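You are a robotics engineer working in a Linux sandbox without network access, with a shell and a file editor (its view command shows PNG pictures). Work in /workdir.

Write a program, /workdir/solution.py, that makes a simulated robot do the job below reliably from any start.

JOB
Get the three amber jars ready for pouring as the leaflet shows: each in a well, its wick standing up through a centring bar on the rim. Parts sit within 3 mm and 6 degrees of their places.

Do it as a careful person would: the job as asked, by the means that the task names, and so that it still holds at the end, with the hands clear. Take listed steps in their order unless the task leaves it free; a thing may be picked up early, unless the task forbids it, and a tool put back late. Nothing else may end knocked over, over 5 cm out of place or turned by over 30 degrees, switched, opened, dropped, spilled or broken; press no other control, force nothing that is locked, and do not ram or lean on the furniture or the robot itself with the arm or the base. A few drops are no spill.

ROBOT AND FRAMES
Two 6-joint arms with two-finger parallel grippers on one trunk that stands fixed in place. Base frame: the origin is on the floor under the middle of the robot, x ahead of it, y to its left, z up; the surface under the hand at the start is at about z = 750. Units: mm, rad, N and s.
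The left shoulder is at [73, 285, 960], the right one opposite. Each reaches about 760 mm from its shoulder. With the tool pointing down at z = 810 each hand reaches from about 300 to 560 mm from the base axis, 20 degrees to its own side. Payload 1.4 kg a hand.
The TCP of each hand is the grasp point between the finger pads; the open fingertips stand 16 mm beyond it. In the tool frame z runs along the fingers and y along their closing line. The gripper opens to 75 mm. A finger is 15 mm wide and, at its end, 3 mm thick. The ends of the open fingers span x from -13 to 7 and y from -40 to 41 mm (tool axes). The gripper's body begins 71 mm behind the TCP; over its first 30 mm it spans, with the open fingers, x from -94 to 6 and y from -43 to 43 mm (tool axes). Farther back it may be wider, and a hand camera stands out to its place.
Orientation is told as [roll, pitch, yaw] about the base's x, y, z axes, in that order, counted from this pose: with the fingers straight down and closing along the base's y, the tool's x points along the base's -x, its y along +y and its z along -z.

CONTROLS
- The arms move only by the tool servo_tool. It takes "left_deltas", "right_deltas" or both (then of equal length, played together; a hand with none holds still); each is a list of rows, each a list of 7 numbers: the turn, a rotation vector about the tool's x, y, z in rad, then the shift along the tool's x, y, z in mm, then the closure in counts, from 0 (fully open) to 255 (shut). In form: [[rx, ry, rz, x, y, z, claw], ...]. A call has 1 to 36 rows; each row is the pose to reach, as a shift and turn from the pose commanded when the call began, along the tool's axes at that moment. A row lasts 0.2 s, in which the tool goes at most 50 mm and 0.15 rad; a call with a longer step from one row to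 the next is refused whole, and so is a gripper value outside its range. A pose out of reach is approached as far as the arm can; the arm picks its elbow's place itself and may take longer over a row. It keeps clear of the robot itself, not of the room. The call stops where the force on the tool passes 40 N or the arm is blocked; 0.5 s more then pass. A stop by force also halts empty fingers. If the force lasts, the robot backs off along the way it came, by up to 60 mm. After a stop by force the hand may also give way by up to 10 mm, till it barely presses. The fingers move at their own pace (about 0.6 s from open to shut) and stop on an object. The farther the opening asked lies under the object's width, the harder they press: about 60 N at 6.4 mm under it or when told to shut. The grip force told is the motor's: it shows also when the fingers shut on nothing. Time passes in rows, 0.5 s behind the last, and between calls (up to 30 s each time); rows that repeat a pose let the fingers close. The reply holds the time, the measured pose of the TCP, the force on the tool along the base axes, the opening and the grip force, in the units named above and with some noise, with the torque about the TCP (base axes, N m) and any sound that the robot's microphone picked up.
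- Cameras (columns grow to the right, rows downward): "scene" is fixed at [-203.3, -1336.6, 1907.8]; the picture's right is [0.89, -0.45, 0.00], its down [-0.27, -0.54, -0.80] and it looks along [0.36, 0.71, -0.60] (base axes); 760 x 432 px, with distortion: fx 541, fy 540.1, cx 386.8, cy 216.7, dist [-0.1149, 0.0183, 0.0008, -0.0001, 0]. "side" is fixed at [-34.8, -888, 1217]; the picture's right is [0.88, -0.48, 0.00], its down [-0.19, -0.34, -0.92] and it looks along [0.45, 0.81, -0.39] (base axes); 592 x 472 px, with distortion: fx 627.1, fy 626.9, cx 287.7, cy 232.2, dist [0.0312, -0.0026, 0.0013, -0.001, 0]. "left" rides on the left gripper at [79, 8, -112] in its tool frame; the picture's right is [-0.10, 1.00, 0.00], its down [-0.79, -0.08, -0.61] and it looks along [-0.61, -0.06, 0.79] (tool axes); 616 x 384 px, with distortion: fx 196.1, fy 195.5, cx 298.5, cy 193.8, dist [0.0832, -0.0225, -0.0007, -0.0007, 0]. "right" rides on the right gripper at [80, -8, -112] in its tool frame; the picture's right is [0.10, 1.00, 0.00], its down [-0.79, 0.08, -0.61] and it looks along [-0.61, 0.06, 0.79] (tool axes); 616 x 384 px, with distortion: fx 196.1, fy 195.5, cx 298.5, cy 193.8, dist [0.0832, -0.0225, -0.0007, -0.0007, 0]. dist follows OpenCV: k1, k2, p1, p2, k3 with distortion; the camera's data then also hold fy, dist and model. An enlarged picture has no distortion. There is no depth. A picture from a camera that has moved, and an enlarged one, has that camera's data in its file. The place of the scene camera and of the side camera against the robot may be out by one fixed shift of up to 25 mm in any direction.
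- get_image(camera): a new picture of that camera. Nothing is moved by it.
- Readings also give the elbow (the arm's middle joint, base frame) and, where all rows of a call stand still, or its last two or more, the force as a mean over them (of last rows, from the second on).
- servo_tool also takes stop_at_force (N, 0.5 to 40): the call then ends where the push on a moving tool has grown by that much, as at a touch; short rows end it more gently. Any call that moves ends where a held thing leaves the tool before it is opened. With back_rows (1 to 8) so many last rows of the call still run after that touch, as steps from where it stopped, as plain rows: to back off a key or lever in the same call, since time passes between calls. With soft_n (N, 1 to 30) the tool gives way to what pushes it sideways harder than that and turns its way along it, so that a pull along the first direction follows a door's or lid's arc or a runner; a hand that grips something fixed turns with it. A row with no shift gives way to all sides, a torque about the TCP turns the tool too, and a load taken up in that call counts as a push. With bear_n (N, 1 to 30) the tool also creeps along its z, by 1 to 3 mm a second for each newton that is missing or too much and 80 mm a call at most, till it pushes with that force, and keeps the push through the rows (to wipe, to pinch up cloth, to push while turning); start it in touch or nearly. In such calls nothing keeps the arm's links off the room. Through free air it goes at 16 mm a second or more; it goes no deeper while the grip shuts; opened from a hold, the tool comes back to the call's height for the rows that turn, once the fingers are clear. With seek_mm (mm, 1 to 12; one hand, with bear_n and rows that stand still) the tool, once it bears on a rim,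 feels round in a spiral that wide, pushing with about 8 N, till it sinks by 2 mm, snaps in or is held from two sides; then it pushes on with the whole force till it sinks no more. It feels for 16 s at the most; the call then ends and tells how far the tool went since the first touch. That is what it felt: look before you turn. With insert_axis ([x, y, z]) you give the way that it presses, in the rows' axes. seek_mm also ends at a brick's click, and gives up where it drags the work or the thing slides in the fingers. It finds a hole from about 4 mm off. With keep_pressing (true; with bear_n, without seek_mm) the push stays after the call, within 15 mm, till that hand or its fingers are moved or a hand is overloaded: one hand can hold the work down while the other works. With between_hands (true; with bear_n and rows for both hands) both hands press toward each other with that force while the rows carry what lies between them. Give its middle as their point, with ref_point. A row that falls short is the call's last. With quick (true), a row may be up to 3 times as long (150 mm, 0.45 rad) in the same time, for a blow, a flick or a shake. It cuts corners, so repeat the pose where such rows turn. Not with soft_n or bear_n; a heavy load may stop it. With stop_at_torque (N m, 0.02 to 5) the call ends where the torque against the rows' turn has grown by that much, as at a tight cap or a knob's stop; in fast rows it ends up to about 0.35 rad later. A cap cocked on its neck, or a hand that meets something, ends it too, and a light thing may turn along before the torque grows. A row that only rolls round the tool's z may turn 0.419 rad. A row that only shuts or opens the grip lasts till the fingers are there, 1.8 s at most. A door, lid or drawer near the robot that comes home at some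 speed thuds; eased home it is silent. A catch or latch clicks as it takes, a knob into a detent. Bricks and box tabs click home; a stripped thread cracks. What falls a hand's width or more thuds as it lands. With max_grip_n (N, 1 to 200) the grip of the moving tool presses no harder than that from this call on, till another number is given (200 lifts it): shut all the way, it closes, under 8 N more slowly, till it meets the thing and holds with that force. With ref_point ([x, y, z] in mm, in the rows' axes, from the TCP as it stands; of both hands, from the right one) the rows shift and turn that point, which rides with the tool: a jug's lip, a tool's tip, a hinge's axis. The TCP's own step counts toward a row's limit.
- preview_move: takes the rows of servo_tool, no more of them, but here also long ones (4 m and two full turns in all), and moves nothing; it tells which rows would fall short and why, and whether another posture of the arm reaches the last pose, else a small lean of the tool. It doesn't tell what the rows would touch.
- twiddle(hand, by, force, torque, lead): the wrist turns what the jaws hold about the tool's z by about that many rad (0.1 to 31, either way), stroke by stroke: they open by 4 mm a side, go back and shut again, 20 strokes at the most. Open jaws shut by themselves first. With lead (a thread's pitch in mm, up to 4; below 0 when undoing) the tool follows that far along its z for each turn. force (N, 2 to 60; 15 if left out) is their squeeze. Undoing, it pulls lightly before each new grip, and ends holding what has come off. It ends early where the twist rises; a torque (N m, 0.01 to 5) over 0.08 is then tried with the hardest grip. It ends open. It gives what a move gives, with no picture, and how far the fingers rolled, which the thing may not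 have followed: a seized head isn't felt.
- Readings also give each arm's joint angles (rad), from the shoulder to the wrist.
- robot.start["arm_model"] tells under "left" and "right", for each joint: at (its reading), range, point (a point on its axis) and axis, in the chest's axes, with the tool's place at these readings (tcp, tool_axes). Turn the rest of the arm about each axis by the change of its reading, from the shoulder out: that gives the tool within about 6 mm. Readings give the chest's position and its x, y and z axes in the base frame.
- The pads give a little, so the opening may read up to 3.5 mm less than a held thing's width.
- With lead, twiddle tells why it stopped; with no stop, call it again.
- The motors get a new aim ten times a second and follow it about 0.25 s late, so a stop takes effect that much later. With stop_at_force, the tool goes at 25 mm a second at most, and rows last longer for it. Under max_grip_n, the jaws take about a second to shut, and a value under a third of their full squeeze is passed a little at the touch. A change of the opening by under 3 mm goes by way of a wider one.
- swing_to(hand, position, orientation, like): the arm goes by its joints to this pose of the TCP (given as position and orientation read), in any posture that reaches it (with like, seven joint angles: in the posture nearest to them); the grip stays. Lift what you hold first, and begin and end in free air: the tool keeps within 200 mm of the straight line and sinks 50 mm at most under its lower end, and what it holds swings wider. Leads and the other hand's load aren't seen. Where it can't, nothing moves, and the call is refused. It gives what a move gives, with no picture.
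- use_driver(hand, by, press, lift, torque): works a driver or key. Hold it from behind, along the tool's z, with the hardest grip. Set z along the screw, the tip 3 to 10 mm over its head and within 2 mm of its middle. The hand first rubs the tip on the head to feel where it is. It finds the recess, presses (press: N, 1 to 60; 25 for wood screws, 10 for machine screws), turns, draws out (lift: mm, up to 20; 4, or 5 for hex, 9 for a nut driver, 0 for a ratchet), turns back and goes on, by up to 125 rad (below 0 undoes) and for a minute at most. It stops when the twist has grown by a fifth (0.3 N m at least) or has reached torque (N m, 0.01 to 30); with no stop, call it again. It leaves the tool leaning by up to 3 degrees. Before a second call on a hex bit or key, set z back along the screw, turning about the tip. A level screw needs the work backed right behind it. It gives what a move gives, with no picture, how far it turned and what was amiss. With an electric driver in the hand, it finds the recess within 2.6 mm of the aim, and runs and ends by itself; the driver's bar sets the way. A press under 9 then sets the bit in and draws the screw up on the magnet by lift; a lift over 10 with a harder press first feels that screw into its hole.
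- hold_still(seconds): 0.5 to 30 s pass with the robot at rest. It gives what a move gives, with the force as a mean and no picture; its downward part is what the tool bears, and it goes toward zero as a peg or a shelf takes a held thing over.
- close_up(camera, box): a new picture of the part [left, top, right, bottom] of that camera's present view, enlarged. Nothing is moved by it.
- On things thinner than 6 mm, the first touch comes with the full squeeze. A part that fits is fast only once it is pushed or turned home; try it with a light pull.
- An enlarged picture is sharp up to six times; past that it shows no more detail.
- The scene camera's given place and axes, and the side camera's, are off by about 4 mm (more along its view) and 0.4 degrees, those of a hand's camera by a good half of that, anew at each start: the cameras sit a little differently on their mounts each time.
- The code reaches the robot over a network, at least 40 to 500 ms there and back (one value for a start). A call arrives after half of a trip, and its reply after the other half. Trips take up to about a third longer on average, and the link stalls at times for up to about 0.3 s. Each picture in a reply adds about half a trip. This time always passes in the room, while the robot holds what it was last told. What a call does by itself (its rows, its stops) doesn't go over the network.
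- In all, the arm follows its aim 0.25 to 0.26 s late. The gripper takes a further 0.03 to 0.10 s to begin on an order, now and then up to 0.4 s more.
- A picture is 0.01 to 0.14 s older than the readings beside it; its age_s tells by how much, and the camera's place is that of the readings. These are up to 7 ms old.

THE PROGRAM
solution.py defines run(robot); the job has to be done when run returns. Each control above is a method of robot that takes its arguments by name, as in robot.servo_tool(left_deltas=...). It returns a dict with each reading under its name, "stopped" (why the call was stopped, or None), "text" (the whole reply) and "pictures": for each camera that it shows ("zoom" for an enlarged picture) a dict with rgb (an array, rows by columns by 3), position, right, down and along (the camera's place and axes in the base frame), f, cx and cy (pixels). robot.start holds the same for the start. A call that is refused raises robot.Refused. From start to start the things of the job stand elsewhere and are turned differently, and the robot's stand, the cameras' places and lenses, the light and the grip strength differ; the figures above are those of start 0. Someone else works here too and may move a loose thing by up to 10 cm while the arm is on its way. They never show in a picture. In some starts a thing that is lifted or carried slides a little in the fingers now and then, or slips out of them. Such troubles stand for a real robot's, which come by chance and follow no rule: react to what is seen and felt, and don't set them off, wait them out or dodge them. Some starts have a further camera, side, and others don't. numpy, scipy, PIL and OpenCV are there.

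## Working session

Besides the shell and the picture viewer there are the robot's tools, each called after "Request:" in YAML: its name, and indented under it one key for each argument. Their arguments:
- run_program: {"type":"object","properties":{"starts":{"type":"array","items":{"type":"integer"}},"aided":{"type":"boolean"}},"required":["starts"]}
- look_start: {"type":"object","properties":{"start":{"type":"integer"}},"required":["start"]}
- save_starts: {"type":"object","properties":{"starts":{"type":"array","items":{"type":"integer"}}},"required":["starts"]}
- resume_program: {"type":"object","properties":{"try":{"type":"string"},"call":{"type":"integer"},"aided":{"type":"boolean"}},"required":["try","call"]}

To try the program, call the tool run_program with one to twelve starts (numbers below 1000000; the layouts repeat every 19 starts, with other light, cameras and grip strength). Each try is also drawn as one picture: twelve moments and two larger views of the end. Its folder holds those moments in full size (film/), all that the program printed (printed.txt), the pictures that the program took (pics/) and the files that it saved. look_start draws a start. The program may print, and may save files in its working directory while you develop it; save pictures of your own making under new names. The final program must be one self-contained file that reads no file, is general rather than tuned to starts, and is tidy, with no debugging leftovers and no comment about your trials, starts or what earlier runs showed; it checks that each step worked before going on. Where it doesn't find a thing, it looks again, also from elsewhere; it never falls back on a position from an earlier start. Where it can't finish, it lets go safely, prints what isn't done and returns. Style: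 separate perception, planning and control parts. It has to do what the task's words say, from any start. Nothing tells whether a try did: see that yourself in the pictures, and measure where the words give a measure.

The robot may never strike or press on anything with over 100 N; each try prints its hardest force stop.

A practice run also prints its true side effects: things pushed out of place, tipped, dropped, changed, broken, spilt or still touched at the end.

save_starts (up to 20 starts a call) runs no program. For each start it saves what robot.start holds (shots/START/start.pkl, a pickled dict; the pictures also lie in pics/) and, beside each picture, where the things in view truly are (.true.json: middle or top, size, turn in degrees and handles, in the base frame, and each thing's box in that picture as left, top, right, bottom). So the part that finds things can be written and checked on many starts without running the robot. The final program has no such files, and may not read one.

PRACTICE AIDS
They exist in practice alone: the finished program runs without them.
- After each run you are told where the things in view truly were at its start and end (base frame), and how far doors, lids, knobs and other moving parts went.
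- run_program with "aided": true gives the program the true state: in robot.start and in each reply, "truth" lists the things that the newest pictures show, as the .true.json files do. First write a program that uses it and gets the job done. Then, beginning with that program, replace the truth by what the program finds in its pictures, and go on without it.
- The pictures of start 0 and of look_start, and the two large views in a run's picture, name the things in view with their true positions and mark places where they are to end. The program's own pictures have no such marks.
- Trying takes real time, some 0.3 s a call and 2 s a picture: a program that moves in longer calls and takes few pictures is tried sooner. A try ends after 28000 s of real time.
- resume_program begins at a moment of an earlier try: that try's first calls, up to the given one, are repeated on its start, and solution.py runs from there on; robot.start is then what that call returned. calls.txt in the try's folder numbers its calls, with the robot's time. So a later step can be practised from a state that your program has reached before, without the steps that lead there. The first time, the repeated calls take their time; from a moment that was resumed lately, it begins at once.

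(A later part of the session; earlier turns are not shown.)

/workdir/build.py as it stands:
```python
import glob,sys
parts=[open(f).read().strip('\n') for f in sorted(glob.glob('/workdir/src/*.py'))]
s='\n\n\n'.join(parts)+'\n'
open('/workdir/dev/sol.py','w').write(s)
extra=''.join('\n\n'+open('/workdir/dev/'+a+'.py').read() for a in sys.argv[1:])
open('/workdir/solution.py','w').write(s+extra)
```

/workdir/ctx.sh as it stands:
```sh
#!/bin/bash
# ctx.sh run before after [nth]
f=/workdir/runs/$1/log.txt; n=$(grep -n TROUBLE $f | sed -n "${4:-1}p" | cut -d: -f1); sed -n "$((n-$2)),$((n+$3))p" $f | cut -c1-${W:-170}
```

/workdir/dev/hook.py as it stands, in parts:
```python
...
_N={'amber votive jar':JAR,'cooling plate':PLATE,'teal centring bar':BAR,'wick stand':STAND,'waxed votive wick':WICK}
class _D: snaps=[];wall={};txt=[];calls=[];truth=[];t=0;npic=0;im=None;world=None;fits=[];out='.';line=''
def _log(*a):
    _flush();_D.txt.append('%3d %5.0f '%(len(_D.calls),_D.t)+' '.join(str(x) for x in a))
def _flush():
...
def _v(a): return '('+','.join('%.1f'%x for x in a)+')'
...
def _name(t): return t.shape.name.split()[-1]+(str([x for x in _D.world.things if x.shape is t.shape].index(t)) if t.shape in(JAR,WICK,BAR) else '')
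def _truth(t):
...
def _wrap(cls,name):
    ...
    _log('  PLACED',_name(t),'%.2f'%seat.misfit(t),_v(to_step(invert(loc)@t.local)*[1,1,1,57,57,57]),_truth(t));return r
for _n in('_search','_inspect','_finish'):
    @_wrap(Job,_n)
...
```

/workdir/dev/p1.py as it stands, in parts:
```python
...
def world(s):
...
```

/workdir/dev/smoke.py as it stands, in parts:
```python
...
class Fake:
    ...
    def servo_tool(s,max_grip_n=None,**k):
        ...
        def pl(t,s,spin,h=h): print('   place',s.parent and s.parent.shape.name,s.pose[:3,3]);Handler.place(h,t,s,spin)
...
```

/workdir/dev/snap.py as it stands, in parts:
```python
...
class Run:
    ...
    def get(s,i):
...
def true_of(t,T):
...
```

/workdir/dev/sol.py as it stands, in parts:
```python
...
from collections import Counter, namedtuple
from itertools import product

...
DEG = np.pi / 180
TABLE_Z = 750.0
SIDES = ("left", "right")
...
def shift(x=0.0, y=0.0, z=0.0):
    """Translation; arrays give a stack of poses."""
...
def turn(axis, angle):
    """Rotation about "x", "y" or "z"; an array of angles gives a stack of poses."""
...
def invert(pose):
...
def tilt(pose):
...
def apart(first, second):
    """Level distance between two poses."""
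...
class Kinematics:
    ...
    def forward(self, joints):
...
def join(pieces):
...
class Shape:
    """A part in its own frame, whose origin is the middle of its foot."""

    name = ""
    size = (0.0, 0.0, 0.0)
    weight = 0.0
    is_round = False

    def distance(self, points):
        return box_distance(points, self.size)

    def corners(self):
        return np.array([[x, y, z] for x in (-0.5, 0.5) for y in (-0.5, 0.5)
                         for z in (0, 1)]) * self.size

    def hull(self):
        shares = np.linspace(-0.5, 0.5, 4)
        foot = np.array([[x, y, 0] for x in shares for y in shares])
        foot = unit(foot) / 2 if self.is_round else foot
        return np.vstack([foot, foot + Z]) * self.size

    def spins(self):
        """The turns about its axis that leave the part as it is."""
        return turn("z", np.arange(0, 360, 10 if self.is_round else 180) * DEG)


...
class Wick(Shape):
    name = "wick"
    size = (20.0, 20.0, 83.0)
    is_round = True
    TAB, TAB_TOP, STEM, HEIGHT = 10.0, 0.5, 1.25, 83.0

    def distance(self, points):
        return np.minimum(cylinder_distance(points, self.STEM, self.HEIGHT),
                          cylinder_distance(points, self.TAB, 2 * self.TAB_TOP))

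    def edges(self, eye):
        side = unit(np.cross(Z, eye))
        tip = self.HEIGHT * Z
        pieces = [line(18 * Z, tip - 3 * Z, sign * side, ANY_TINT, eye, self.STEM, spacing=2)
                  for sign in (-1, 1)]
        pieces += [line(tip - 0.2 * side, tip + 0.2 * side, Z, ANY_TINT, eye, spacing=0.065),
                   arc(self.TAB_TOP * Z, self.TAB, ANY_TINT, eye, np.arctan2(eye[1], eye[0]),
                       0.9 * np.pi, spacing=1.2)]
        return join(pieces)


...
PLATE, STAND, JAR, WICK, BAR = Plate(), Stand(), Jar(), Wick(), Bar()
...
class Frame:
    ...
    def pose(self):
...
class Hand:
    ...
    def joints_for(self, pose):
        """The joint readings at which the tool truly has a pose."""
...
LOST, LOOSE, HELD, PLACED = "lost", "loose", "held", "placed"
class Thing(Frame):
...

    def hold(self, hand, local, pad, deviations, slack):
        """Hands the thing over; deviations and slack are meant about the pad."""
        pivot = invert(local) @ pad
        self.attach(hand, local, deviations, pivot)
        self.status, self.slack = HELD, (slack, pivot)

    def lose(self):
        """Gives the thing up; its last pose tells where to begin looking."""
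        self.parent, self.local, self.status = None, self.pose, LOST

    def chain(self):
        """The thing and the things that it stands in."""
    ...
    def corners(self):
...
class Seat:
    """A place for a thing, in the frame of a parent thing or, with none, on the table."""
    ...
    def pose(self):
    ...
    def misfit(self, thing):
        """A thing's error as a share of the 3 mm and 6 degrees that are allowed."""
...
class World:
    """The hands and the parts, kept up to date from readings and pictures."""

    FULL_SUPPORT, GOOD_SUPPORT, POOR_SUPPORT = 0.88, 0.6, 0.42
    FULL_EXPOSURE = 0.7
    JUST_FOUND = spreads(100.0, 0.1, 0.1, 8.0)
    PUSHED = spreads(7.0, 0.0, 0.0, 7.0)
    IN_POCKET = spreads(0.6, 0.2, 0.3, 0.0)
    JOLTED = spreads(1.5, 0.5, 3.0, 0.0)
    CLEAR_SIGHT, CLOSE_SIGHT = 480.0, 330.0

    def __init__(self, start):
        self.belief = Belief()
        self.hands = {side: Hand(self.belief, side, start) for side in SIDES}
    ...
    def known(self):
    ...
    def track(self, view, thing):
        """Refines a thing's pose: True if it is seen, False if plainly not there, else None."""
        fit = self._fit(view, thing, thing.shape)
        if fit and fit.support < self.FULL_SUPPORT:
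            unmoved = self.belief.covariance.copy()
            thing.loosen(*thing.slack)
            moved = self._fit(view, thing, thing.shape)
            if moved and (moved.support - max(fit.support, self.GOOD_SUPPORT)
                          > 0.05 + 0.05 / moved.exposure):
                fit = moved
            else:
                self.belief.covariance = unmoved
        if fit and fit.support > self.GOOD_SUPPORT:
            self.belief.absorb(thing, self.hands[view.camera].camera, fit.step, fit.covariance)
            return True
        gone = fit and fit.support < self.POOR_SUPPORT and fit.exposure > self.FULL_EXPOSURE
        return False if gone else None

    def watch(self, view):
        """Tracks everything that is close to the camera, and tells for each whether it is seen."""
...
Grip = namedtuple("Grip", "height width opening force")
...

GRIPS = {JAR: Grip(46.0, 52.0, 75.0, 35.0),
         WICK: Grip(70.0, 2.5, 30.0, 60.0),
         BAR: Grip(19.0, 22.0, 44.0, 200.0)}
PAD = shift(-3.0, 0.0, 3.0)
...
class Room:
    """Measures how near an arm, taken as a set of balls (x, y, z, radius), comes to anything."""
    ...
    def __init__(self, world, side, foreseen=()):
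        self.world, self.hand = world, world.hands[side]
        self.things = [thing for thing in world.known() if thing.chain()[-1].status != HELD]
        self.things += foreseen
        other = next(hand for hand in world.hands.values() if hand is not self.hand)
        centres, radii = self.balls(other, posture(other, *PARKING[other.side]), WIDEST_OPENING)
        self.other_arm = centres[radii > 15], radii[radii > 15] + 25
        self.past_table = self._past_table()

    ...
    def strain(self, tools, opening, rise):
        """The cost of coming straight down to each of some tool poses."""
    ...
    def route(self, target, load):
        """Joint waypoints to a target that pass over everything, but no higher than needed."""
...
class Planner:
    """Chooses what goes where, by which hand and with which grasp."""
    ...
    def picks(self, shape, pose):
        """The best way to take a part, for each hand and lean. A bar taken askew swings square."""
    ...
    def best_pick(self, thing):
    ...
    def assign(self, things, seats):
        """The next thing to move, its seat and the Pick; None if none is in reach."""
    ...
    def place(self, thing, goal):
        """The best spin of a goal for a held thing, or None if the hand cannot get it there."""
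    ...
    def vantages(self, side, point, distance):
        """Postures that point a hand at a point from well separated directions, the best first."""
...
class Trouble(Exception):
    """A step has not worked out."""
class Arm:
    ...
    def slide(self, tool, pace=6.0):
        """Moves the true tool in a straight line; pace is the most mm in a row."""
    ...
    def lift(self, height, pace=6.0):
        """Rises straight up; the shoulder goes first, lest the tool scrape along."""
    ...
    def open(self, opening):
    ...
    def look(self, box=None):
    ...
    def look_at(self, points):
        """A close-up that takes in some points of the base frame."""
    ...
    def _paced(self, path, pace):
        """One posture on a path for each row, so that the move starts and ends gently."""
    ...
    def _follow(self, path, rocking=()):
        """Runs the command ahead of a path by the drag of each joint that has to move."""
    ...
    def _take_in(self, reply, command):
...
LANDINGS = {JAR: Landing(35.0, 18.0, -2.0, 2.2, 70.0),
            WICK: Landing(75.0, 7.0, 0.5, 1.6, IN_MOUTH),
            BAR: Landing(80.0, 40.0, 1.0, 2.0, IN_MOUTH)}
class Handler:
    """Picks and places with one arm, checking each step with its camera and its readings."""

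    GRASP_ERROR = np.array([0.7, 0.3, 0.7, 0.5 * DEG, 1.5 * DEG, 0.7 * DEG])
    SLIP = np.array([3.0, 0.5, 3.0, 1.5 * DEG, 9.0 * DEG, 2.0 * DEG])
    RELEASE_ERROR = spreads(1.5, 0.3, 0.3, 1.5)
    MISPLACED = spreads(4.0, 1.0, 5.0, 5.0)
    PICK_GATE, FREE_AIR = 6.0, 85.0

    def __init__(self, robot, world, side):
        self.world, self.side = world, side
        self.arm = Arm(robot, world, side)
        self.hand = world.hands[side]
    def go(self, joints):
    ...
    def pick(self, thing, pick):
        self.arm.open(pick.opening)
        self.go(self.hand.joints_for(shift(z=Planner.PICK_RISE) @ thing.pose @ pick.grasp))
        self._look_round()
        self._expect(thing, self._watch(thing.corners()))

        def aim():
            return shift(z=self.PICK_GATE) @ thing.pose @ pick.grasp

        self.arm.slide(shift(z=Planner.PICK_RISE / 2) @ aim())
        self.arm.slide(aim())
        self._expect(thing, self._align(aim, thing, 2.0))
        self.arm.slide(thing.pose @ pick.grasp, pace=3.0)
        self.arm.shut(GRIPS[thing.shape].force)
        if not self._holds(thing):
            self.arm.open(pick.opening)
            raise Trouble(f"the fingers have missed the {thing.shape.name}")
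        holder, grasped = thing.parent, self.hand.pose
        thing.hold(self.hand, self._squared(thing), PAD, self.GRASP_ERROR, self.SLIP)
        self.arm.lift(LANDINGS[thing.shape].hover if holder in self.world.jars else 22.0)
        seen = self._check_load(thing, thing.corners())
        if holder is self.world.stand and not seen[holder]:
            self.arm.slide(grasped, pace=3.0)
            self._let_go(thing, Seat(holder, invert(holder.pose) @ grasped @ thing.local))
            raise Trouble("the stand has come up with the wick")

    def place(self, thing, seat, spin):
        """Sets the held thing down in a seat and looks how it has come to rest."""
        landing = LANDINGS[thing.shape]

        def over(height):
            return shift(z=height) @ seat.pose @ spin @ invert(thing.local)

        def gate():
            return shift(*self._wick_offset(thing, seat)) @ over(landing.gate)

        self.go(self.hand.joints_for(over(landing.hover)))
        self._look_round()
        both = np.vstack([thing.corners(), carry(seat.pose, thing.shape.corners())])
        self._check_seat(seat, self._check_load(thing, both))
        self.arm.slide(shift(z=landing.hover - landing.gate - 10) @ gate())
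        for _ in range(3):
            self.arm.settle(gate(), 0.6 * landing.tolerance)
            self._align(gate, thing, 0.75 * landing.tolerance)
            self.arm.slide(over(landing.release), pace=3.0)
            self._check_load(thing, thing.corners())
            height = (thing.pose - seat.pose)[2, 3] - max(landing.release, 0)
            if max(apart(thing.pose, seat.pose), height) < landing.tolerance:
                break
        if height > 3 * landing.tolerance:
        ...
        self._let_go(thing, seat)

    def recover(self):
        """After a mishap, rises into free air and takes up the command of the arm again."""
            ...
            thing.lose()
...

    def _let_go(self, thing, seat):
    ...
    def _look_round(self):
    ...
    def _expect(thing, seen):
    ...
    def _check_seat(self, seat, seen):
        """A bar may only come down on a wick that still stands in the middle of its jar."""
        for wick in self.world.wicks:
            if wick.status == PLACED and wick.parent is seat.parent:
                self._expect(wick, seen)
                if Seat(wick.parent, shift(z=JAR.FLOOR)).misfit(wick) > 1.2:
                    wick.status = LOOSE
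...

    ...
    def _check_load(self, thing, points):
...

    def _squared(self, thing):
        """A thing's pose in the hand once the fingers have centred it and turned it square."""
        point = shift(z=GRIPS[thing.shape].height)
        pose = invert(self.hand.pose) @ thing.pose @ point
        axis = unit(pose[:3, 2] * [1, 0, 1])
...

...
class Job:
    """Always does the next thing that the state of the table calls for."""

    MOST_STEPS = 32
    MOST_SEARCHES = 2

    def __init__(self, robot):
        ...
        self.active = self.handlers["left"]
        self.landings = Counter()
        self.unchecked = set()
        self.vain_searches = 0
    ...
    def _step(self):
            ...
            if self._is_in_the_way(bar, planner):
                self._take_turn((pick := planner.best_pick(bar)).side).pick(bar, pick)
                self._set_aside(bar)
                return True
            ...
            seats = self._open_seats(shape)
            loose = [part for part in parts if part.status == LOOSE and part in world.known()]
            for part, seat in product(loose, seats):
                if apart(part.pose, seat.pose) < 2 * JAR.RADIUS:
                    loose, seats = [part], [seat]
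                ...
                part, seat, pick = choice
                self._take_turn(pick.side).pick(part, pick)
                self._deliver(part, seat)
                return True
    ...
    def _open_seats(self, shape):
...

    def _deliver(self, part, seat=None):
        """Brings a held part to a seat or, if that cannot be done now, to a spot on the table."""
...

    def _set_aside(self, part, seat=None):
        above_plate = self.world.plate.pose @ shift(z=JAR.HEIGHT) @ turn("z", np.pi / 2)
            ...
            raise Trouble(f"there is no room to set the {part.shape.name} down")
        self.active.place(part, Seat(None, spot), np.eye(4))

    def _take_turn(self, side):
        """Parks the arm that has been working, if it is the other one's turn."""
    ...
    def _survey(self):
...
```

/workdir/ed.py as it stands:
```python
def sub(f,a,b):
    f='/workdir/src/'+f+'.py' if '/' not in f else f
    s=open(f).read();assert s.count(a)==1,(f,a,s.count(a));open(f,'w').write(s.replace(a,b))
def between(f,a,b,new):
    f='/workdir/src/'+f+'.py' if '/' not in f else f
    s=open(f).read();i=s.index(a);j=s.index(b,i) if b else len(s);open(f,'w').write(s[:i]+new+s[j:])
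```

```bash
cd /workdir && python - <<'E'
from ed import *
sub('b_shapes','''    weight = 0.0
    is_round = False
''','''    weight = 0.0
    is_round = False
    plain_sight = 0.7
''')
sub('b_shapes','''    size = (20.0, 20.0, 83.0)
    is_round = True
''','''    size = (20.0, 20.0, 83.0)
    is_round = True
    plain_sight = 0.2
''')
sub('f_world','''    FULL_EXPOSURE = 0.7
''','')
sub('f_world','self.FULL_EXPOSURE','thing.shape.plain_sight')
sub('f_world','''    def hold(self, hand, local, pad, deviations, slack):
        """Hands the thing over; deviations and slack are meant about the pad."""
        pivot = invert(local) @ pad
''','''    def hold(self, hand, local, pivot, deviations, slack):
        """Hands the thing over; deviations and slack are meant about the point gripped."""
''')
sub('f_world','''        self.parent, self.local, self.status = None, self.pose, LOST
''','''        fall = shift(z=TABLE_Z - self.pose[2, 3]) if self.status == HELD else np.eye(4)
        self.parent, self.local, self.status = None, fall @ self.pose, LOST
''')
sub('g_planner','''[thing for thing in world.known() if thing.chain()[-1].status != HELD]''','''[thing for thing in world.things if thing.chain()[-1].status != HELD]''')
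sub('g_planner','JAR: Grip(46.0,','JAR: Grip(41.0,')
sub('i_handler','''        thing.hold(self.hand, self._squared(thing), PAD, self.GRASP_ERROR, self.SLIP)''','''        point = shift(z=GRIPS[thing.shape].height)
        thing.hold(self.hand, self._squared(thing, point), point, self.GRASP_ERROR, self.SLIP)''')
sub('i_handler','''    def _squared(self, thing):
        """A thing's pose in the hand once the fingers have centred it and turned it square."""
        point = shift(z=GRIPS[thing.shape].height)
''','''    def _squared(self, thing, point):
        """A thing's pose in the hand once the fingers have centred it and turned it square."""
''')
sub('i_handler','SLIP = np.array([3.0, 0.5, 3.0,','SLIP = np.array([4.0, 0.5, 12.0,')
sub('i_handler','''        self._check_seat(seat, self._check_load(thing, both))
''','''        seen = self._check_load(thing, both)
        if seen[thing] is False:
            raise Trouble(f"the {thing.shape.name} has shifted in the fingers")
        self._check_seat(seat, seen)
''')
sub('i_handler','''    def recover(self):''','''    def put_down(self, thing, spot):
        """Leaves the held thing on the table, even if it touches down early."""
        self.go(self.hand.joints_for(shift(z=Planner.PICK_RISE) @ spot @ invert(thing.local)))
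        self._look_round()
        self._check_load(thing, thing.corners())
        with suppress(Trouble):
            self.arm.slide(spot @ invert(thing.local), pace=3.0)
        self._let_go(thing, Seat(None, spot))

    def recover(self):''')
sub('i_handler','''            if wick.status == PLACED and wick.parent is seat.parent:
                self._expect(wick, seen)
''','''            if wick.status == PLACED and wick.parent is seat.parent and seen[wick] is not None:
                self._expect(wick, seen)
''')
sub('a_geometry','from itertools','from contextlib import suppress\nfrom itertools')
sub('j_job','self.active.place(part, Seat(None, spot), np.eye(4))','self.active.put_down(part, spot)')
sub('j_job','''        self.landings = Counter()
''','''        self.picks = Counter()
        self.landings = 0
''')
sub('j_job','''                self._take_turn((pick := planner.best_pick(bar)).side).pick(bar, pick)
''','''                self._pick(bar, planner.best_pick(bar))
''')
sub('j_job','''                self._take_turn(pick.side).pick(part, pick)
''','''                self._pick(part, pick)
''')
sub('j_job','''            loose = [part for part in parts if part.status == LOOSE and part in world.known()]
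''','''            loose = [part for part in parts if part.status == LOOSE and part in world.known()
                     and self.picks[part] < self.MOST_PICKS]
''')
sub('j_job','''    MOST_STEPS = 32
    MOST_SEARCHES = 2
''','''    MOST_STEPS, MOST_SEARCHES, MOST_PICKS, MOST_LANDINGS = 36, 2, 7, 3
''')
between('j_job','    def _deliver(self','    def _set_aside','''    def _pick(self, part, pick):
        self.picks[part] += 1
        self.landings = 0
        self._take_turn(pick.side).pick(part, pick)

    def _deliver(self, part, seat=None):
        """Brings a held part to a seat or, if that cannot be done now, to a spot on the table."""
        self.landings += 1
        hopeful = self.landings <= self.MOST_LANDINGS and self.world.plate.status != LOST
        seats = [seat] if seat else self._open_seats(part.shape)
        planner = Planner(self.world)
        for seat in sorted(seats, key=lambda seat: apart(seat.pose, part.pose)):
            if hopeful and (spin := planner.place(part, seat.pose)) is not None:
                self.active.place(part, seat, spin)
                self.unchecked.add(part)
                if seat.misfit(part) < min(0.65 + 0.1 * self.picks[part], 0.9):
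                    part.status = PLACED
                return
        self._set_aside(part, seat)

''')
sub('dev/hook.py','''for _n in('_search',''','''@_wrap(Handler,'put_down')
def _(f,h,t,spot): _log('PUT',_name(t),_v(spot[:3,3]));f(h,t,spot);_log('  PUT DOWN',_truth(t))
for _n in('_search',''')
sub('dev/hook.py',"""_D.txt.append('%3d %5.0f '""","""_D.txt.append('%3d %4.0f '""")
E
cat > dev/mess.py <<'E'
# development only: upsets things on purpose, to get states for the recovery to be tried on
def _drop(j,part,target,rng,lo=.15,hi=1.0):
    h=j.active;a=h.arm;wp=Room(j.world,h.side).route(h.hand.joints_for(target),part)
    c=np.array([h.hand.joints,*wp]);fine=np.vstack([*np.linspace(c[:-1],c[1:],6,False,axis=1),c[-1:]]);P=a._paced(fine,14.)
    n=max(3,int(len(P)*rng.uniform(lo,hi)));P=P[:n]
    if n>30: a._follow(P[:n-25]);P=P[n-25:]
    st=list(map(to_step,invert(a.forward(a.command))@a.forward(P)));claw=255*(1-(GRIPS[part.shape].width+8)/75)
    rows=[[*s[3:].tolist(),*s[:3].tolist(),255 if i<len(st)-2 else claw] for i,s in enumerate(st)];a.claw=claw
    try: a._take_in(a.robot.servo_tool(**{h.side+'_deltas':rows}),P[-1])
    except Trouble: pass
    _log('DROPPED',_name(part),_v(part.pose[:3,3]));part.lose();h.recover()
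def _take(j,parts,seat):
    part,seat,pick=Planner(j.world).assign([p for p in parts if p.status==LOOSE and not j.picks[p]],[seat]);j._pick(part,pick)
    spin=Planner(j.world).place(part,seat.pose)
    return part,shift(z=LANDINGS[part.shape].hover)@seat.pose@(np.eye(4) if spin is None else spin)@invert(part.local) if spin is not None else shift(-40,40,60)@j.active.hand.pose
def _lay(j,rng):
    w=j.world;part=[p for p in w.jars if p.status==LOOSE and not j.picks[p]][0];pl=Planner(w)
    P=[p for p in pl.picks(JAR,part.pose) if p.cost<30 and 180-tilt(p.grasp)/DEG>33]
    j._pick(part,P[rng.integers(len(P))]);h=j.active
    G=shift(*part.pose[:2,3],TABLE_Z+28)@turn('z',np.arange(0,360,10)*DEG)[:,None]@turn('y',np.array([85,-85])*DEG)@shift(z=-29);G=G.reshape(-1,4,4)
    c=Room(w,h.side).strain(G@invert(part.local),70,50);ok=np.flatnonzero(c<max(30,c.min()+.1));g=G[rng.choice(ok)]@invert(part.local)
    h.go(h.hand.joints_for(shift(z=40)@g));h.arm.slide(g);h.arm.open(75);part.lose();h.arm.lift(50);_log('LAID',_v(part.pose[:3,3]),'axis',_v(part.pose[:3,2]))
def _mess(j):
    w=j.world;rng=np.random.default_rng(int(abs(np.sum(j.active.arm.robot.start['left_contact_force']))*1e3+np.sum(j.active.arm.robot.start['pictures']['left']['rgb'])))
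    j._survey()
    def jar():
        part,seat,pick=Planner(w).assign(w.jars,[w.seats(JAR)[rng.integers(3)]]);j._pick(part,pick);j._deliver(part,seat)
    def drop(parts): part,target=_take(j,parts,w.seats(parts[0].shape)[0]);_drop(j,part,target,rng)
    for f in [jar]+[lambda:drop(w.bars)]*3+[lambda:drop(w.wicks)]*3+[lambda:_lay(j,rng)]*2:
        try: f()
        except Exception as e:
            _log('MESS FAILED',traceback.format_exc()[-300:])
            if j.active.arm.load: j.active.arm.open(60)
            j.active.recover()
def _collect(j):
    _mess(j);w=j.world;r=j.active.arm.robot;r.get_image(camera='scene');T=[u for u in _D.truth if _N.get(u['name']) in(JAR,WICK,BAR)]
    for u in T: _log('TRUE',u)
    for side in SIDES:
        h=j._take_turn(side);h.arm.open(75)
        for u in T:
            if (u['centre'][1]>-20)!=(side=='left'): continue
            c=np.array(u['centre'])
            for q in Planner(w).vantages(side,[*c[:2],TABLE_Z],150.)[:2]:
                h.go(q);_log('LOOK',u['name'],c);w.track(h.arm.look(),w.plate);w.watch(h.arm.look_at(c+50*np.vstack([np.eye(3),-np.eye(3)])))
E
cat > dev/collect.py <<'E'
Job.run=_collect
E
python build.py hook mess collect; cd dev; python smoke.py 012_start27; python - <<'E'
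from snap import *
r=Run('013_start29')
for i in (39,41,43):
    w,v,T=r.get(i);j=w.jars[2];j.slack=(Handler.SLIP,shift(z=46));print(w.track(v,j),j.corners().mean(0),tilt(j.pose)/DEG,true_of(j,T)['centre'])
E
```

```text
All jars are in place.
All wicks are in place.
All centring bars are in place.
t 587.8000000000002
True [409.4 -92.7 803.1] 3.851038316941888 [411.0, -92.0, 804.0]
True [405.5 -89.8 803.4] 12.087120168172106 [407.0, -89.0, 804.0]
True [402.2 -87.3 804.5] 15.826006272094647 [404.0, -87.0, 805.0]
```

Request:
run_program:
  starts: [0,1,2,4,5,7,9,11]
  aided: true

```text
start 0: the program ran to its end; ended at 426 s after 201 calls; force stops 0; side effects: none; picture: runs/014_start0/film.png
truly, at the start (base frame, mm): amber votive jar middle [487.0, 158.0, 779.0], turned 60.0 degrees; waxed votive wick middle [298.0, -349.0, 797.0], turned -70.0 degrees; teal centring bar middle [288.0, -217.0, 756.0], turned 103.0 degrees; amber votive jar middle [324.0, 129.0, 779.0], turned 97.0 degrees; waxed votive wick middle [355.0, -329.0, 797.0], turned -70.0 degrees; teal centring bar middle [561.0, -119.0, 756.0], turned 56.0 degrees; amber votive jar middle [576.0, 215.0, 779.0], turned -39.0 degrees; waxed votive wick middle [411.0, -308.0, 797.0], turned -70.0 degrees; teal centring bar middle [461.0, -478.0, 756.0], turned -15.0 degrees; wick stand middle [355.0, -329.0, 755.0], turned -70.0 degrees; cooling plate middle [415.0, -100.0, 762.0], turned -90.0 degrees
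truly, at the end (base frame, mm): amber votive jar middle [414.0, -12.0, 791.0], turned 40.0 degrees; waxed votive wick middle [319.0, -258.0, 755.0], turned 40.0 degrees; teal centring bar middle [347.0, -182.0, 756.0], turned 102.0 degrees; amber votive jar middle [324.0, 129.0, 779.0], turned 97.0 degrees; waxed votive wick middle [319.0, -355.0, 763.0], turned -54.0 degrees; teal centring bar middle [526.0, -100.0, 756.0], turned 86.0 degrees; amber votive jar middle [576.0, 215.0, 779.0], turned -39.0 degrees; waxed votive wick middle [447.0, -158.0, 815.0], turned -49.0 degrees; teal centring bar middle [466.0, -113.0, 770.0], turned -15.0 degrees; cooling plate middle [415.0, -100.0, 762.0], turned -90.0 degrees; wick stand middle [356.0, -329.0, 755.0], turned -70.0 degrees; leaflet middle [740.0, -168.0, 883.0], turned -85.0 degrees

start 1: the program ran to its end; ended at 500 s after 206 calls; force stops 0; side effects: none; picture: runs/014_start1/film.png
truly, at the start (base frame, mm): amber votive jar middle [415.0, 240.0, 779.0], turned -153.0 degrees; waxed votive wick middle [456.0, -312.0, 797.0], turned -78.0 degrees; teal centring bar middle [643.0, -124.0, 756.0], turned -24.0 degrees; amber votive jar middle [564.0, 276.0, 779.0], turned 87.0 degrees; waxed votive wick middle [514.0, -300.0, 797.0], turned -78.0 degrees; teal centring bar middle [391.0, -95.0, 756.0], turned 139.0 degrees; amber votive jar middle [625.0, 158.0, 779.0], turned 141.0 degrees; waxed votive wick middle [573.0, -287.0, 797.0], turned -78.0 degrees; teal centring bar middle [475.0, -221.0, 756.0], turned 169.0 degrees; wick stand middle [514.0, -300.0, 755.0], turned -78.0 degrees; cooling plate middle [515.0, -50.0, 762.0], turned -90.0 degrees
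truly, at the end (base frame, mm): amber votive jar middle [415.0, 240.0, 779.0], turned -153.0 degrees; waxed votive wick middle [521.0, -86.0, 815.0], turned -47.0 degrees; teal centring bar middle [509.0, -56.0, 822.0], turned -1.0 degrees; amber votive jar middle [515.0, -50.0, 791.0], turned 57.0 degrees; waxed votive wick middle [512.0, -142.0, 801.0], turned -48.0 degrees; teal centring bar middle [435.0, -100.0, 756.0], turned 73.0 degrees; amber votive jar middle [762.0, 215.0, 776.0], turned -161.0 degrees; waxed votive wick middle [567.0, -202.0, 791.0], turned -70.0 degrees; teal centring bar middle [515.0, -141.0, 780.0], turned 175.0 degrees; cooling plate middle [515.0, -50.0, 762.0], turned -90.0 degrees; wick stand middle [515.0, -299.0, 755.0], turned -78.0 degrees; leaflet middle [832.0, -78.0, 883.0], turned -82.0 degrees

start 2: the program ran to its end; ended at 418 s after 203 calls; force stops 0; side effects: none; picture: runs/014_start2/film.png
truly, at the start (base frame, mm): amber votive jar middle [504.0, 225.0, 779.0], turned -95.0 degrees; waxed votive wick middle [359.0, -318.0, 797.0], turned -78.0 degrees; teal centring bar middle [279.0, -31.0, 756.0], turned -5.0 degrees; amber votive jar middle [535.0, -20.0, 779.0], turned 52.0 degrees; waxed votive wick middle [417.0, -305.0, 797.0], turned -78.0 degrees; teal centring bar middle [431.0, -458.0, 756.0], turned -46.0 degrees; amber votive jar middle [350.0, 166.0, 779.0], turned -6.0 degrees; waxed votive wick middle [476.0, -293.0, 797.0], turned -78.0 degrees; teal centring bar middle [283.0, -345.0, 756.0], turned -96.0 degrees; cooling plate middle [415.0, -100.0, 762.0], turned -90.0 degrees; wick stand middle [417.0, -305.0, 755.0], turned -78.0 degrees; leaflet middle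 [711.0, -124.0, 883.0], turned -90.0 degrees
truly, at the end (base frame, mm): amber votive jar middle [414.0, -100.0, 791.0], turned -135.0 degrees; waxed votive wick middle [422.0, -172.0, 786.0], turned 20.0 degrees; teal centring bar middle [294.0, -35.0, 756.0], turned -7.0 degrees; amber votive jar middle [535.0, -20.0, 779.0], turned 52.0 degrees; waxed votive wick middle [430.0, -179.0, 793.0], turned 30.0 degrees; teal centring bar middle [467.0, -200.0, 770.0], turned -15.0 degrees; amber votive jar middle [367.0, 161.0, 775.0], turned 150.0 degrees; waxed votive wick middle [493.0, -119.0, 755.0], turned -173.0 degrees; teal centring bar middle [423.0, -143.0, 780.0], turned -11.0 degrees; cooling plate middle [415.0, -100.0, 762.0], turned -90.0 degrees; wick stand middle [417.0, -306.0, 755.0], turned -78.0 degrees; leaflet middle [711.0, -124.0, 883.0], turned -90.0 degrees

start 4: the program ran to its end; ended at 431 s after 206 calls; force stops 0; side effects: none; picture: runs/014_start4/film.png
truly, at the start (base frame, mm): amber votive jar middle [321.0, 234.0, 779.0], turned 53.0 degrees; waxed votive wick middle [406.0, -225.0, 797.0], turned -93.0 degrees; teal centring bar middle [317.0, -68.0, 756.0], turned -122.0 degrees; amber votive jar middle [355.0, 142.0, 779.0], turned -88.0 degrees; waxed votive wick middle [466.0, -229.0, 797.0], turned -93.0 degrees; teal centring bar middle [387.0, -29.0, 756.0], turned -97.0 degrees; amber votive jar middle [468.0, 264.0, 779.0], turned 59.0 degrees; waxed votive wick middle [526.0, -232.0, 797.0], turned -93.0 degrees; teal centring bar middle [480.0, -401.0, 756.0], turned -38.0 degrees; cooling plate middle [465.0, -50.0, 762.0], turned -90.0 degrees; green plastic wax scraper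 middle [200.0, -680.0, 753.0], turned -85.0 degrees; blue dried flower middle [282.0, -705.0, 756.0], turned -132.0 degrees; yellow sponge middle [110.0, -680.0, 763.0]; blue dried flower middle [310.0, -705.0, 756.0], turned -150.0 degrees; blue dried flower middle [297.0, -720.0, 761.0], turned -172.0 degrees; blue flower box lid middle [308.0, -750.0, 792.0], turned to -0.0 degrees (shut 0.0, open 115.0)
truly, at the end (base frame, mm): amber votive jar middle [330.0, 227.0, 775.0], turned 149.0 degrees; waxed votive wick middle [464.0, -88.0, 815.0], turned -78.0 degrees; teal centring bar middle [355.0, -57.0, 756.0], turned -70.0 degrees; amber votive jar middle [347.0, 134.0, 775.0], turned -161.0 degrees; waxed votive wick middle [442.0, -122.0, 775.0], turned -125.0 degrees; teal centring bar middle [458.0, -44.0, 823.0], turned -172.0 degrees; amber votive jar middle [464.0, -49.0, 791.0], turned 19.0 degrees; waxed votive wick middle [524.0, -101.0, 767.0], turned -124.0 degrees; teal centring bar middle [513.0, -161.0, 771.0], turned -31.0 degrees; wick stand middle [466.0, -228.0, 755.0], turned -93.0 degrees; cooling plate middle [465.0, -50.0, 762.0], turned -90.0 degrees; leaflet middle [729.0, -61.0, 883.0], turned -95.0 degrees
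truly, parts that move: blue flower box lid turns from 0 (shut) to 115 (open) degrees: -0 at the start, -0 to -0 on the way, -0 at the end

start 5: the program ran to its end; ended at 373 s after 174 calls; force stops 0; side effects: none; picture: runs/014_start5/film.png
truly, at the start (base frame, mm): amber votive jar middle [595.0, 8.0, 779.0], turned -88.0 degrees; waxed votive wick middle [398.0, -243.0, 797.0], turned -90.0 degrees; teal centring bar middle [445.0, -428.0, 756.0], turned 39.0 degrees; amber votive jar middle [571.0, 203.0, 779.0], turned 14.0 degrees; waxed votive wick middle [458.0, -243.0, 797.0], turned -90.0 degrees; teal centring bar middle [525.0, -347.0, 756.0], turned 104.0 degrees; amber votive jar middle [371.0, 174.0, 779.0], turned -99.0 degrees; waxed votive wick middle [518.0, -244.0, 797.0], turned -90.0 degrees; teal centring bar middle [361.0, -126.0, 756.0], turned -66.0 degrees; cooling plate middle [465.0, -50.0, 762.0], turned -90.0 degrees; wick stand middle [458.0, -243.0, 755.0], turned -90.0 degrees
truly, at the end (base frame, mm): amber votive jar middle [595.0, 8.0, 779.0], turned -88.0 degrees; waxed votive wick middle [456.0, -169.0, 815.0], turned -84.0 degrees; teal centring bar middle [505.0, -195.0, 767.0], turned 65.0 degrees; amber votive jar middle [571.0, 203.0, 779.0], turned 14.0 degrees; waxed votive wick middle [499.0, -91.0, 815.0], turned -76.0 degrees; teal centring bar middle [562.0, -160.0, 756.0], turned 111.0 degrees; amber votive jar middle [465.0, 39.0, 791.0], turned -110.0 degrees; waxed votive wick middle [575.0, -177.0, 766.0], turned -80.0 degrees; teal centring bar middle [379.0, -37.0, 756.0], turned -65.0 degrees; cooling plate middle [465.0, -50.0, 762.0], turned -90.0 degrees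; wick stand middle [458.0, -243.0, 755.0], turned -91.0 degrees; leaflet middle [748.0, -158.0, 883.0], turned -94.0 degrees

start 7: the program ran to its end; ended at 396 s after 197 calls; force stops 0; side effects: none; picture: runs/014_start7/film.png
truly, at the start (base frame, mm): amber votive jar middle [571.0, 191.0, 779.0], turned -146.0 degrees; waxed votive wick middle [344.0, -247.0, 797.0], turned -90.0 degrees; teal centring bar middle [235.0, -138.0, 756.0], turned 138.0 degrees; amber votive jar middle [413.0, 143.0, 779.0], turned -41.0 degrees; waxed votive wick middle [404.0, -247.0, 797.0], turned -90.0 degrees; teal centring bar middle [527.0, -144.0, 756.0], turned -105.0 degrees; amber votive jar middle [375.0, 271.0, 779.0], turned -47.0 degrees; waxed votive wick middle [464.0, -248.0, 797.0], turned -90.0 degrees; teal centring bar middle [260.0, -273.0, 756.0], turned 54.0 degrees; wick stand middle [404.0, -247.0, 755.0], turned -90.0 degrees; cooling plate middle [365.0, -50.0, 762.0], turned -90.0 degrees; leaflet middle [688.0, -97.0, 883.0], turned -95.0 degrees
truly, at the end (base frame, mm): amber votive jar middle [571.0, 191.0, 779.0], turned -146.0 degrees; waxed votive wick middle [352.0, -229.0, 801.0], turned -88.0 degrees; teal centring bar middle [235.0, -138.0, 756.0], turned 138.0 degrees; amber votive jar middle [366.0, -138.0, 791.0], turned -81.0 degrees; waxed votive wick middle [393.0, -207.0, 791.0], turned -85.0 degrees; teal centring bar middle [480.0, -146.0, 756.0], turned -90.0 degrees; amber votive jar middle [371.0, 259.0, 775.0], turned 41.0 degrees; waxed votive wick middle [458.0, -180.0, 763.0], turned -89.0 degrees; teal centring bar middle [362.0, -142.0, 823.0], turned -1.0 degrees; cooling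 plate middle [365.0, -50.0, 762.0], turned -90.0 degrees; wick stand middle [404.0, -247.0, 755.0], turned -90.0 degrees; leaflet middle [688.0, -97.0, 883.0], turned -95.0 degrees
truly, parts that move: yellow flower box lid turns from 0 (shut) to 115 (open) degrees: -0 at the start, -0 to -0 on the way, -0 at the end; blue flower box lid turns from 0 (shut) to 115 (open) degrees: -0 at the start, -0 to -0 on the way, -0 at the end

start 9: the program ran to its end; ended at 496 s after 214 calls; force stops 0; side effects: none; picture: runs/014_start9/film.png
truly, at the start (base frame, mm): amber votive jar middle [611.0, 48.0, 779.0], turned 128.0 degrees; waxed votive wick middle [432.0, -324.0, 797.0], turned -64.0 degrees; teal centring bar middle [335.0, -333.0, 756.0], turned -4.0 degrees; amber votive jar middle [636.0, -66.0, 779.0], turned 172.0 degrees; waxed votive wick middle [485.0, -297.0, 797.0], turned -64.0 degrees; teal centring bar middle [348.0, -101.0, 756.0], turned -177.0 degrees; amber votive jar middle [447.0, 209.0, 779.0], turned -59.0 degrees; waxed votive wick middle [539.0, -271.0, 797.0], turned -64.0 degrees; teal centring bar middle [338.0, -250.0, 756.0], turned 130.0 degrees; wick stand middle [485.0, -297.0, 755.0], turned -64.0 degrees; cooling plate middle [465.0, -50.0, 762.0], turned -90.0 degrees
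truly, at the end (base frame, mm): amber votive jar middle [543.0, 61.0, 776.0], turned 1.0 degrees; waxed votive wick middle [462.0, -160.0, 777.0], turned -29.0 degrees; teal centring bar middle [466.0, -54.0, 820.0], turned 0.0 degrees; amber votive jar middle [534.0, -66.0, 779.0], turned -180.0 degrees; waxed votive wick middle [497.0, -247.0, 791.0], turned -59.0 degrees; teal centring bar middle [351.0, -101.0, 756.0], turned 177.0 degrees; amber votive jar middle [466.0, -51.0, 791.0], turned -89.0 degrees; waxed votive wick middle [506.0, -136.0, 815.0], turned -50.0 degrees; teal centring bar middle [444.0, -135.0, 773.0], turned 170.0 degrees; cooling plate middle [465.0, -50.0, 762.0], turned -90.0 degrees; wick stand middle [487.0, -297.0, 755.0], turned -63.0 degrees; leaflet middle [807.0, -66.0, 883.0], turned -87.0 degrees

start 11: the program ran to its end; ended at 298 s after 127 calls; force stops 0; side effects: none; picture: runs/014_start11/film.png
truly, at the start (base frame, mm): amber votive jar middle [563.0, 28.0, 779.0], turned 87.0 degrees; waxed votive wick middle [510.0, -274.0, 797.0], turned -92.0 degrees; teal centring bar middle [348.0, 0.0, 756.0], turned 0.0 degrees; amber votive jar middle [543.0, 135.0, 779.0], turned -164.0 degrees; waxed votive wick middle [570.0, -277.0, 797.0], turned -92.0 degrees; teal centring bar middle [383.0, -276.0, 756.0], turned -137.0 degrees; amber votive jar middle [397.0, 237.0, 779.0], turned -92.0 degrees; waxed votive wick middle [630.0, -279.0, 797.0], turned -92.0 degrees; teal centring bar middle [354.0, -190.0, 756.0], turned 1.0 degrees; cooling plate middle [465.0, -50.0, 762.0], turned -90.0 degrees; green plastic wax scraper middle [200.0, -680.0, 753.0], turned -85.0 degrees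; blue dried flower middle [282.0, -705.0, 756.0], turned -132.0 degrees; yellow sponge middle [110.0, -680.0, 763.0]; blue dried flower middle [310.0, -705.0, 756.0], turned -150.0 degrees; blue dried flower middle [297.0, -720.0, 761.0], turned -172.0 degrees; blue flower box lid middle [308.0, -750.0, 792.0], turned to -0.0 degrees (shut 0.0, open 115.0)
truly, at the end (base frame, mm): amber votive jar middle [665.0, -169.0, 776.0], turned -10.0 degrees; waxed votive wick middle [516.0, -318.0, 758.0], turned 152.0 degrees; teal centring bar middle [355.0, -3.0, 756.0], turned -2.0 degrees; amber votive jar middle [466.0, -49.0, 791.0], turned -177.0 degrees; waxed votive wick middle [500.0, -106.0, 815.0], turned -79.0 degrees; teal centring bar middle [319.0, -292.0, 756.0], turned -145.0 degrees; amber votive jar middle [397.0, 237.0, 779.0], turned -92.0 degrees; waxed votive wick middle [550.0, -117.0, 755.0], turned -16.0 degrees; teal centring bar middle [350.0, -193.0, 756.0], turned 1.0 degrees; cooling plate middle [465.0, -50.0, 762.0], turned -90.0 degrees; leaflet middle [799.0, -46.0, 883.0], turned -90.0 degrees; wick stand middle [570.0, -277.0, 755.0], turned -92.0 degrees; steel pouring pitcher middle [816.0, 259.0, 812.0], turned -150.0 degrees
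truly, parts that move: blue flower box lid turns from 0 (shut) to 115 (open) degrees: -0 at the start, -0 to -0 on the way, -0 at the end
                                              ~^^^^^^^^^^
  File "solution.py", line 1780, in _
    p=a.hand.links_at(a.hand.joints)[2];f(a,z,*x,**k);_log('    lift',round(z),'went',_v((a.hand.pose-p)[:3,3]))
                                        ~^^^^^^^^^^^^
  File "solution.py", line 1260, in lift
    self._follow(path - self.SHOULDER_HEAD_START * self.SHOULDER)
    ~~~~~~~~~~~~^^^^^^^^^^^^^^^^^^^^^^^^^^^^^^^^^^^^^^^^^^^^^^^^^
  File "solution.py", line 1338, in _follow
    raise Trouble(f"something holds the {self.side} hand back")
<run_path>.Trouble: something holds the right hand back
```

```bash
cd /workdir; grep -h TRUE runs/014_start1/log.txt | sed -n '1,2p' | cut -c1-420; python - <<'E'
import glob,re
for f in sorted(glob.glob('/workdir/runs/014*/log.txt')):
    o=[]
    for l in open(f):
        if ' TRUE ' in l:
            u=eval(l.split('TRUE ')[1]);o.append('%s z%d t%d'%(u['name'].split()[-1][0],u['centre'][2]-750,u['tilt']))
    print(f.split('/')[-2],' | '.join(sorted(o)))
E
grep -h -A6 "MESS FAILED" runs/014*/log.txt | grep -E "Error|Trouble:" | sort | uniq -c; grep -E "LAID" runs/014*/log.txt; W=150 ./ctx.sh 014_start11 6 3
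```

```text
151  384 TRUE {'name': 'amber votive jar', 'centre': [415.0, 240.0, 779.0], 'size': [52.0, 52.0, 58.0], 'yaw': -153.0, 'tilt': 0, 'foot_top_z': [750.0, 808.0]}
151  384 TRUE {'name': 'waxed votive wick', 'centre': [521.0, -86.0, 815.0], 'size': [20.0, 20.0, 83.0], 'yaw': -47.0, 'tilt': 0, 'foot_top_z': [774.0, 857.0]}
014_start0 b z20 t23 | b z6 t0 | b z6 t0 | j z29 t0 | j z29 t0 | j z41 t0 | w z13 t93 | w z5 t96 | w z65 t0
014_start1 b z30 t0 | b z6 t180 | b z72 t7 | j z26 t90 | j z29 t0 | j z41 t0 | w z41 t0 | w z51 t45 | w z65 t0
014_start11 
014_start2 b z20 t23 | b z30 t0 | b z6 t0 | j z25 t90 | j z29 t0 | j z41 t0 | w z36 t124 | w z43 t94 | w z5 t96
014_start4 b z21 t26 | b z6 t0 | b z73 t7 | j z25 t90 | j z25 t90 | j z41 t0 | w z17 t113 | w z25 t85 | w z65 t0
014_start5 b z17 t90 | b z6 t0 | b z6 t0 | j z29 t0 | j z29 t0 | j z41 t0 | w z16 t81 | w z65 t0 | w z65 t0
014_start7 b z6 t0 | b z6 t0 | b z73 t7 | j z25 t90 | j z29 t0 | j z41 t0 | w z13 t86 | w z41 t0 | w z51 t0
014_start9 b z23 t8 | b z6 t0 | b z70 t0 | j z26 t90 | j z29 t180 | j z41 t0 | w z27 t87 | w z41 t0 | w z65 t0
      1 <run_path>.Trouble: something holds the right hand back
      4 <run_path>.Trouble: the centring bar has been moved
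      6 <run_path>.Trouble: the jar is not seen where it should be
      1 <run_path>.Trouble: the left arm stopped: out of reach
      2 <run_path>.Trouble: the right arm stopped: out of reach
runs/014_start11/log.txt:    h.go(h.hand.joints_for(shift(z=40)@g));h.arm.slide(g);h.arm.open(75);part.lose();h.arm.lift(50);_log('LAID',_v(part.pose[:3,3]),'axis',_v(part.pose[:3,2]))
runs/014_start2/log.txt:140  302 LAID (339.7,139.6,750.0) axis (0.5,0.9,0.1)
runs/014_start4/log.txt:133  292 LAID (347.9,166.8,750.0) axis (0.3,-0.9,0.1)
runs/014_start4/log.txt:149  335 LAID (304.6,204.6,750.0) axis (0.5,0.9,0.1)
runs/014_start7/log.txt:133  292 LAID (357.8,296.4,750.0) axis (0.6,-0.8,0.1)
runs/014_start9/log.txt:139  330 LAID (508.6,32.6,750.0) axis (0.3,0.9,0.1)
 56         pic23 f550 plate:90e1 stand:93e1 bar0:94e5 bar1:94e6
 56  135   held (-0.3,-0.0,0.2) est(355.9,-190.1,778.9) true[355.0, -191.0, 779.0] tilt 1 z[773.0, 785.0] yaw 1.0
 57  138 DROPPED bar1 (366.2,-184.1,793.9)
 58  141     lift 60 went (1.0,-0.1,62.0)
 58  141 PICK bar0 right (382.9,-275.9,750.1) tilt 0 cost 0.9 lean 20 q [ 0.   0.5  2.2  0.3  1.4 -0.6] open 44
 61         pic24 f196 plate:100e2~1.4 stand:100 bar0!:0/39 bar2:93 bar1:100~3.0 bar0:98~1.4
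 61  147 TROUBLE the centring bar has been moved
 61  147 MESS FAILED _v(to_step(p.grasp@t.local)[:3]),_truth(t));return r
  File "solution.py", line 1391, in pick
    self._look_round()
```

```bash
cd /workdir && grep -h -B6 "TROUBLE the jar is not" runs/014*/log.txt | grep -E "PICK|pic|TROU" | cut -c1-140 | head -24; echo; grep -B1 "TROUBLE the centring" runs/014*/log.txt | grep pic | cut -c1-190; echo; grep -B5 -E "TROUBLE .*(out of reach|holds)" runs/014*/log.txt | cut -c10-250
```

```text
127  301 PICK jar0 left (323.9,128.2,750.1) tilt 0 cost 3.2 lean 55 q [ 0.9  0.3  2.5 -0.1  2.4  1.1] open 75
130         pic44 f196 plate:79/83e3~6.1 jar0:93~1.6 jar2:73/72 bar1:76/67e2~1.1
131         pic45 f526 jar0:91
134         pic46 f551 jar0?:54/54
134  313 TROUBLE the jar is not seen where it should be
138         pic48 f504 jar2:86/85
141         pic49 f551 jar2?:57/57
143         pic50 f553 jar2?:58/57
143  333 TROUBLE the jar is not seen where it should be
141  358 PICK jar1 right (415.4,243.2,750.0) tilt 0 cost 2.6 lean 60 q [ 1.   1.   1.4 -0.4  1.5 -0. ] open 75
145         pic49 f196 jar1:89~11.8
146         pic50 f560 jar1:82/82
149         pic51 f553 jar1?:54/54
149  379 TROUBLE the jar is not seen where it should be
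141  308 PICK jar1 right (537.6,-19.3,750.1) tilt 0 cost 5.4 lean 40 q [0.3 1.2 1.  0.8 0.9 1.7] open 75
144         pic50 f196 plate:93e4~3.9 jar1?:57/56 bar1:100~2.3
145         pic51 f547 plate:100e1 jar1?:55/55
145  318 TROUBLE the jar is not seen where it should be
113  257 PICK jar2 left (571.0,201.1,750.0) tilt 0 cost 6.0 lean 50 q [-0.1  1.2  1.1  0.8  0.7  1.7] open 75
115         pic43 f196 plate:95e4~8.0 jar0:99~2.2 jar2:60/60 bar2:86/86
116         pic44 f551 jar2?:59/58
116  266 TROUBLE the jar is not seen where it should be
133  292 PICK jar2 left (572.9,192.6,750.0) tilt 0 cost 1.5 lean 50 q [ 0.2  0.7  1.9 -0.3  1.6  0. ] open 75
135         pic48 f196 jar2:87/87~2.4

runs/014_start0/log.txt- 66         pic25 f196 plate:97e4~3.7 stand:93e6 bar2!:0/0 bar2:92
runs/014_start11/log.txt- 61         pic24 f196 plate:100e2~1.4 stand:100 bar0!:0/39 bar2:93 bar1:100~3.0 bar0:98~1.4
runs/014_start5/log.txt- 46         pic21 f196 plate:100e5~3.3 stand:98e4~1.0 bar0:100e1 bar2!:0/1 bar2:90e5~18.9
runs/014_start5/log.txt-112         pic42 f196 plate:77/76e3~2.0 stand:62/90e1~1.0 jar0:96~4.1 bar0!:32/52e6 bar1:80/81

start1/log.txt-133  330     shut 51.2
start1/log.txt-134  333     lift 22 went (1.5,0.3,23.8)
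start1/log.txt-135         pic48 f554 jar0:97
start1/log.txt-135  333   held (-0.7,0.3,-1.5) est(626.7,162.2,803.1) true[625.0, 158.0, 802.0] tilt 0 z[773.0, 831.0] yaw 141.0
start1/log.txt-137  344 REPLY servo_tool None ['left hand out of reach, approached as far as the arm can: row 4 (row 4: joint 6 at its end (1 is at the shoulder); short by 2.0 mm and 0.052 rad)']
start1/log.txt:137  344 TROUBLE the left arm stopped: out of reach

start11/log.txt-121  275     shut 50.8
start11/log.txt-122  278     lift 22 went (-0.1,0.1,24.0)
start11/log.txt-123         pic45 f555 jar1:64/67
start11/log.txt-123  278   held (-0.0,0.1,0.7) est(563.2,28.5,803.5) true[563.0, 27.0, 803.0] tilt 0 z[774.0, 832.0] yaw 88.0
start11/log.txt-125  292 REPLY servo_tool None ['right hand out of reach, approached as far as the arm can: row 17 (row 17: joint 4 at its end (1 is at the shoulder); short by 6.0 mm and 0.087 rad)']
start11/log.txt:125  292 TROUBLE the right arm stopped: out of reach

start11/log.txt-  File "solution.py", line 1356, in _take_in
start11/log.txt-    raise Trouble(f"the {self.side} arm stopped: {reply['stopped'] or 'out of reach'}")
start11/log.txt-<run_path>.Trouble: the right arm stopped: out of reach
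start11/log.txt-
start11/log.txt-126  293 REPLY servo_tool None ['heard: thud']
start11/log.txt:127  298 TROUBLE something holds the right hand back

start7/log.txt- 73  163 PICK bar2 right (235.3,-136.1,750.1) tilt 0 cost 2.2 lean 15 q [ 0.7  0.3  2.5  0.5  1.3 -1.6] open 44
start7/log.txt- 76         pic30 f196 plate:99e4~2.5 jar0:100e2 bar2?:58/69
start7/log.txt- 77         pic31 f557 bar2:83/85
start7/log.txt- 78  176     slide (0.2,1.9,-18.0) miss (-1.0,-1.3,-0.4) q [ 0 -2  4  1  3 -3]
start7/log.txt- 79  177 REPLY servo_tool None ["right hand out of reach, approached as far as the arm can: row 2 (row 2: the arm would meet the robot's body; short by 3.0 mm and 0.0 rad)"]
start7/log.txt: 79  177 TROUBLE the right arm stopped: out of reach

start9/log.txt-149  358     slide (-1.5,0.8,-2.3) miss (0.6,0.1,0.5) q [ 0  3 -8  5  0  1]
start9/log.txt-150  360     shut 51.2
start9/log.txt-151  363     lift 22 went (1.5,-0.4,27.2)
start9/log.txt-152         pic52 f555 jar1:92
start9/log.txt-152  363   held (-1.0,-0.6,-1.7) est(635.7,-68.7,806.4) true[638.0, -66.0, 806.0] tilt 1 z[776.0, 835.0] yaw 172.0
start9/log.txt:154  375 TROUBLE something holds the right hand back
```

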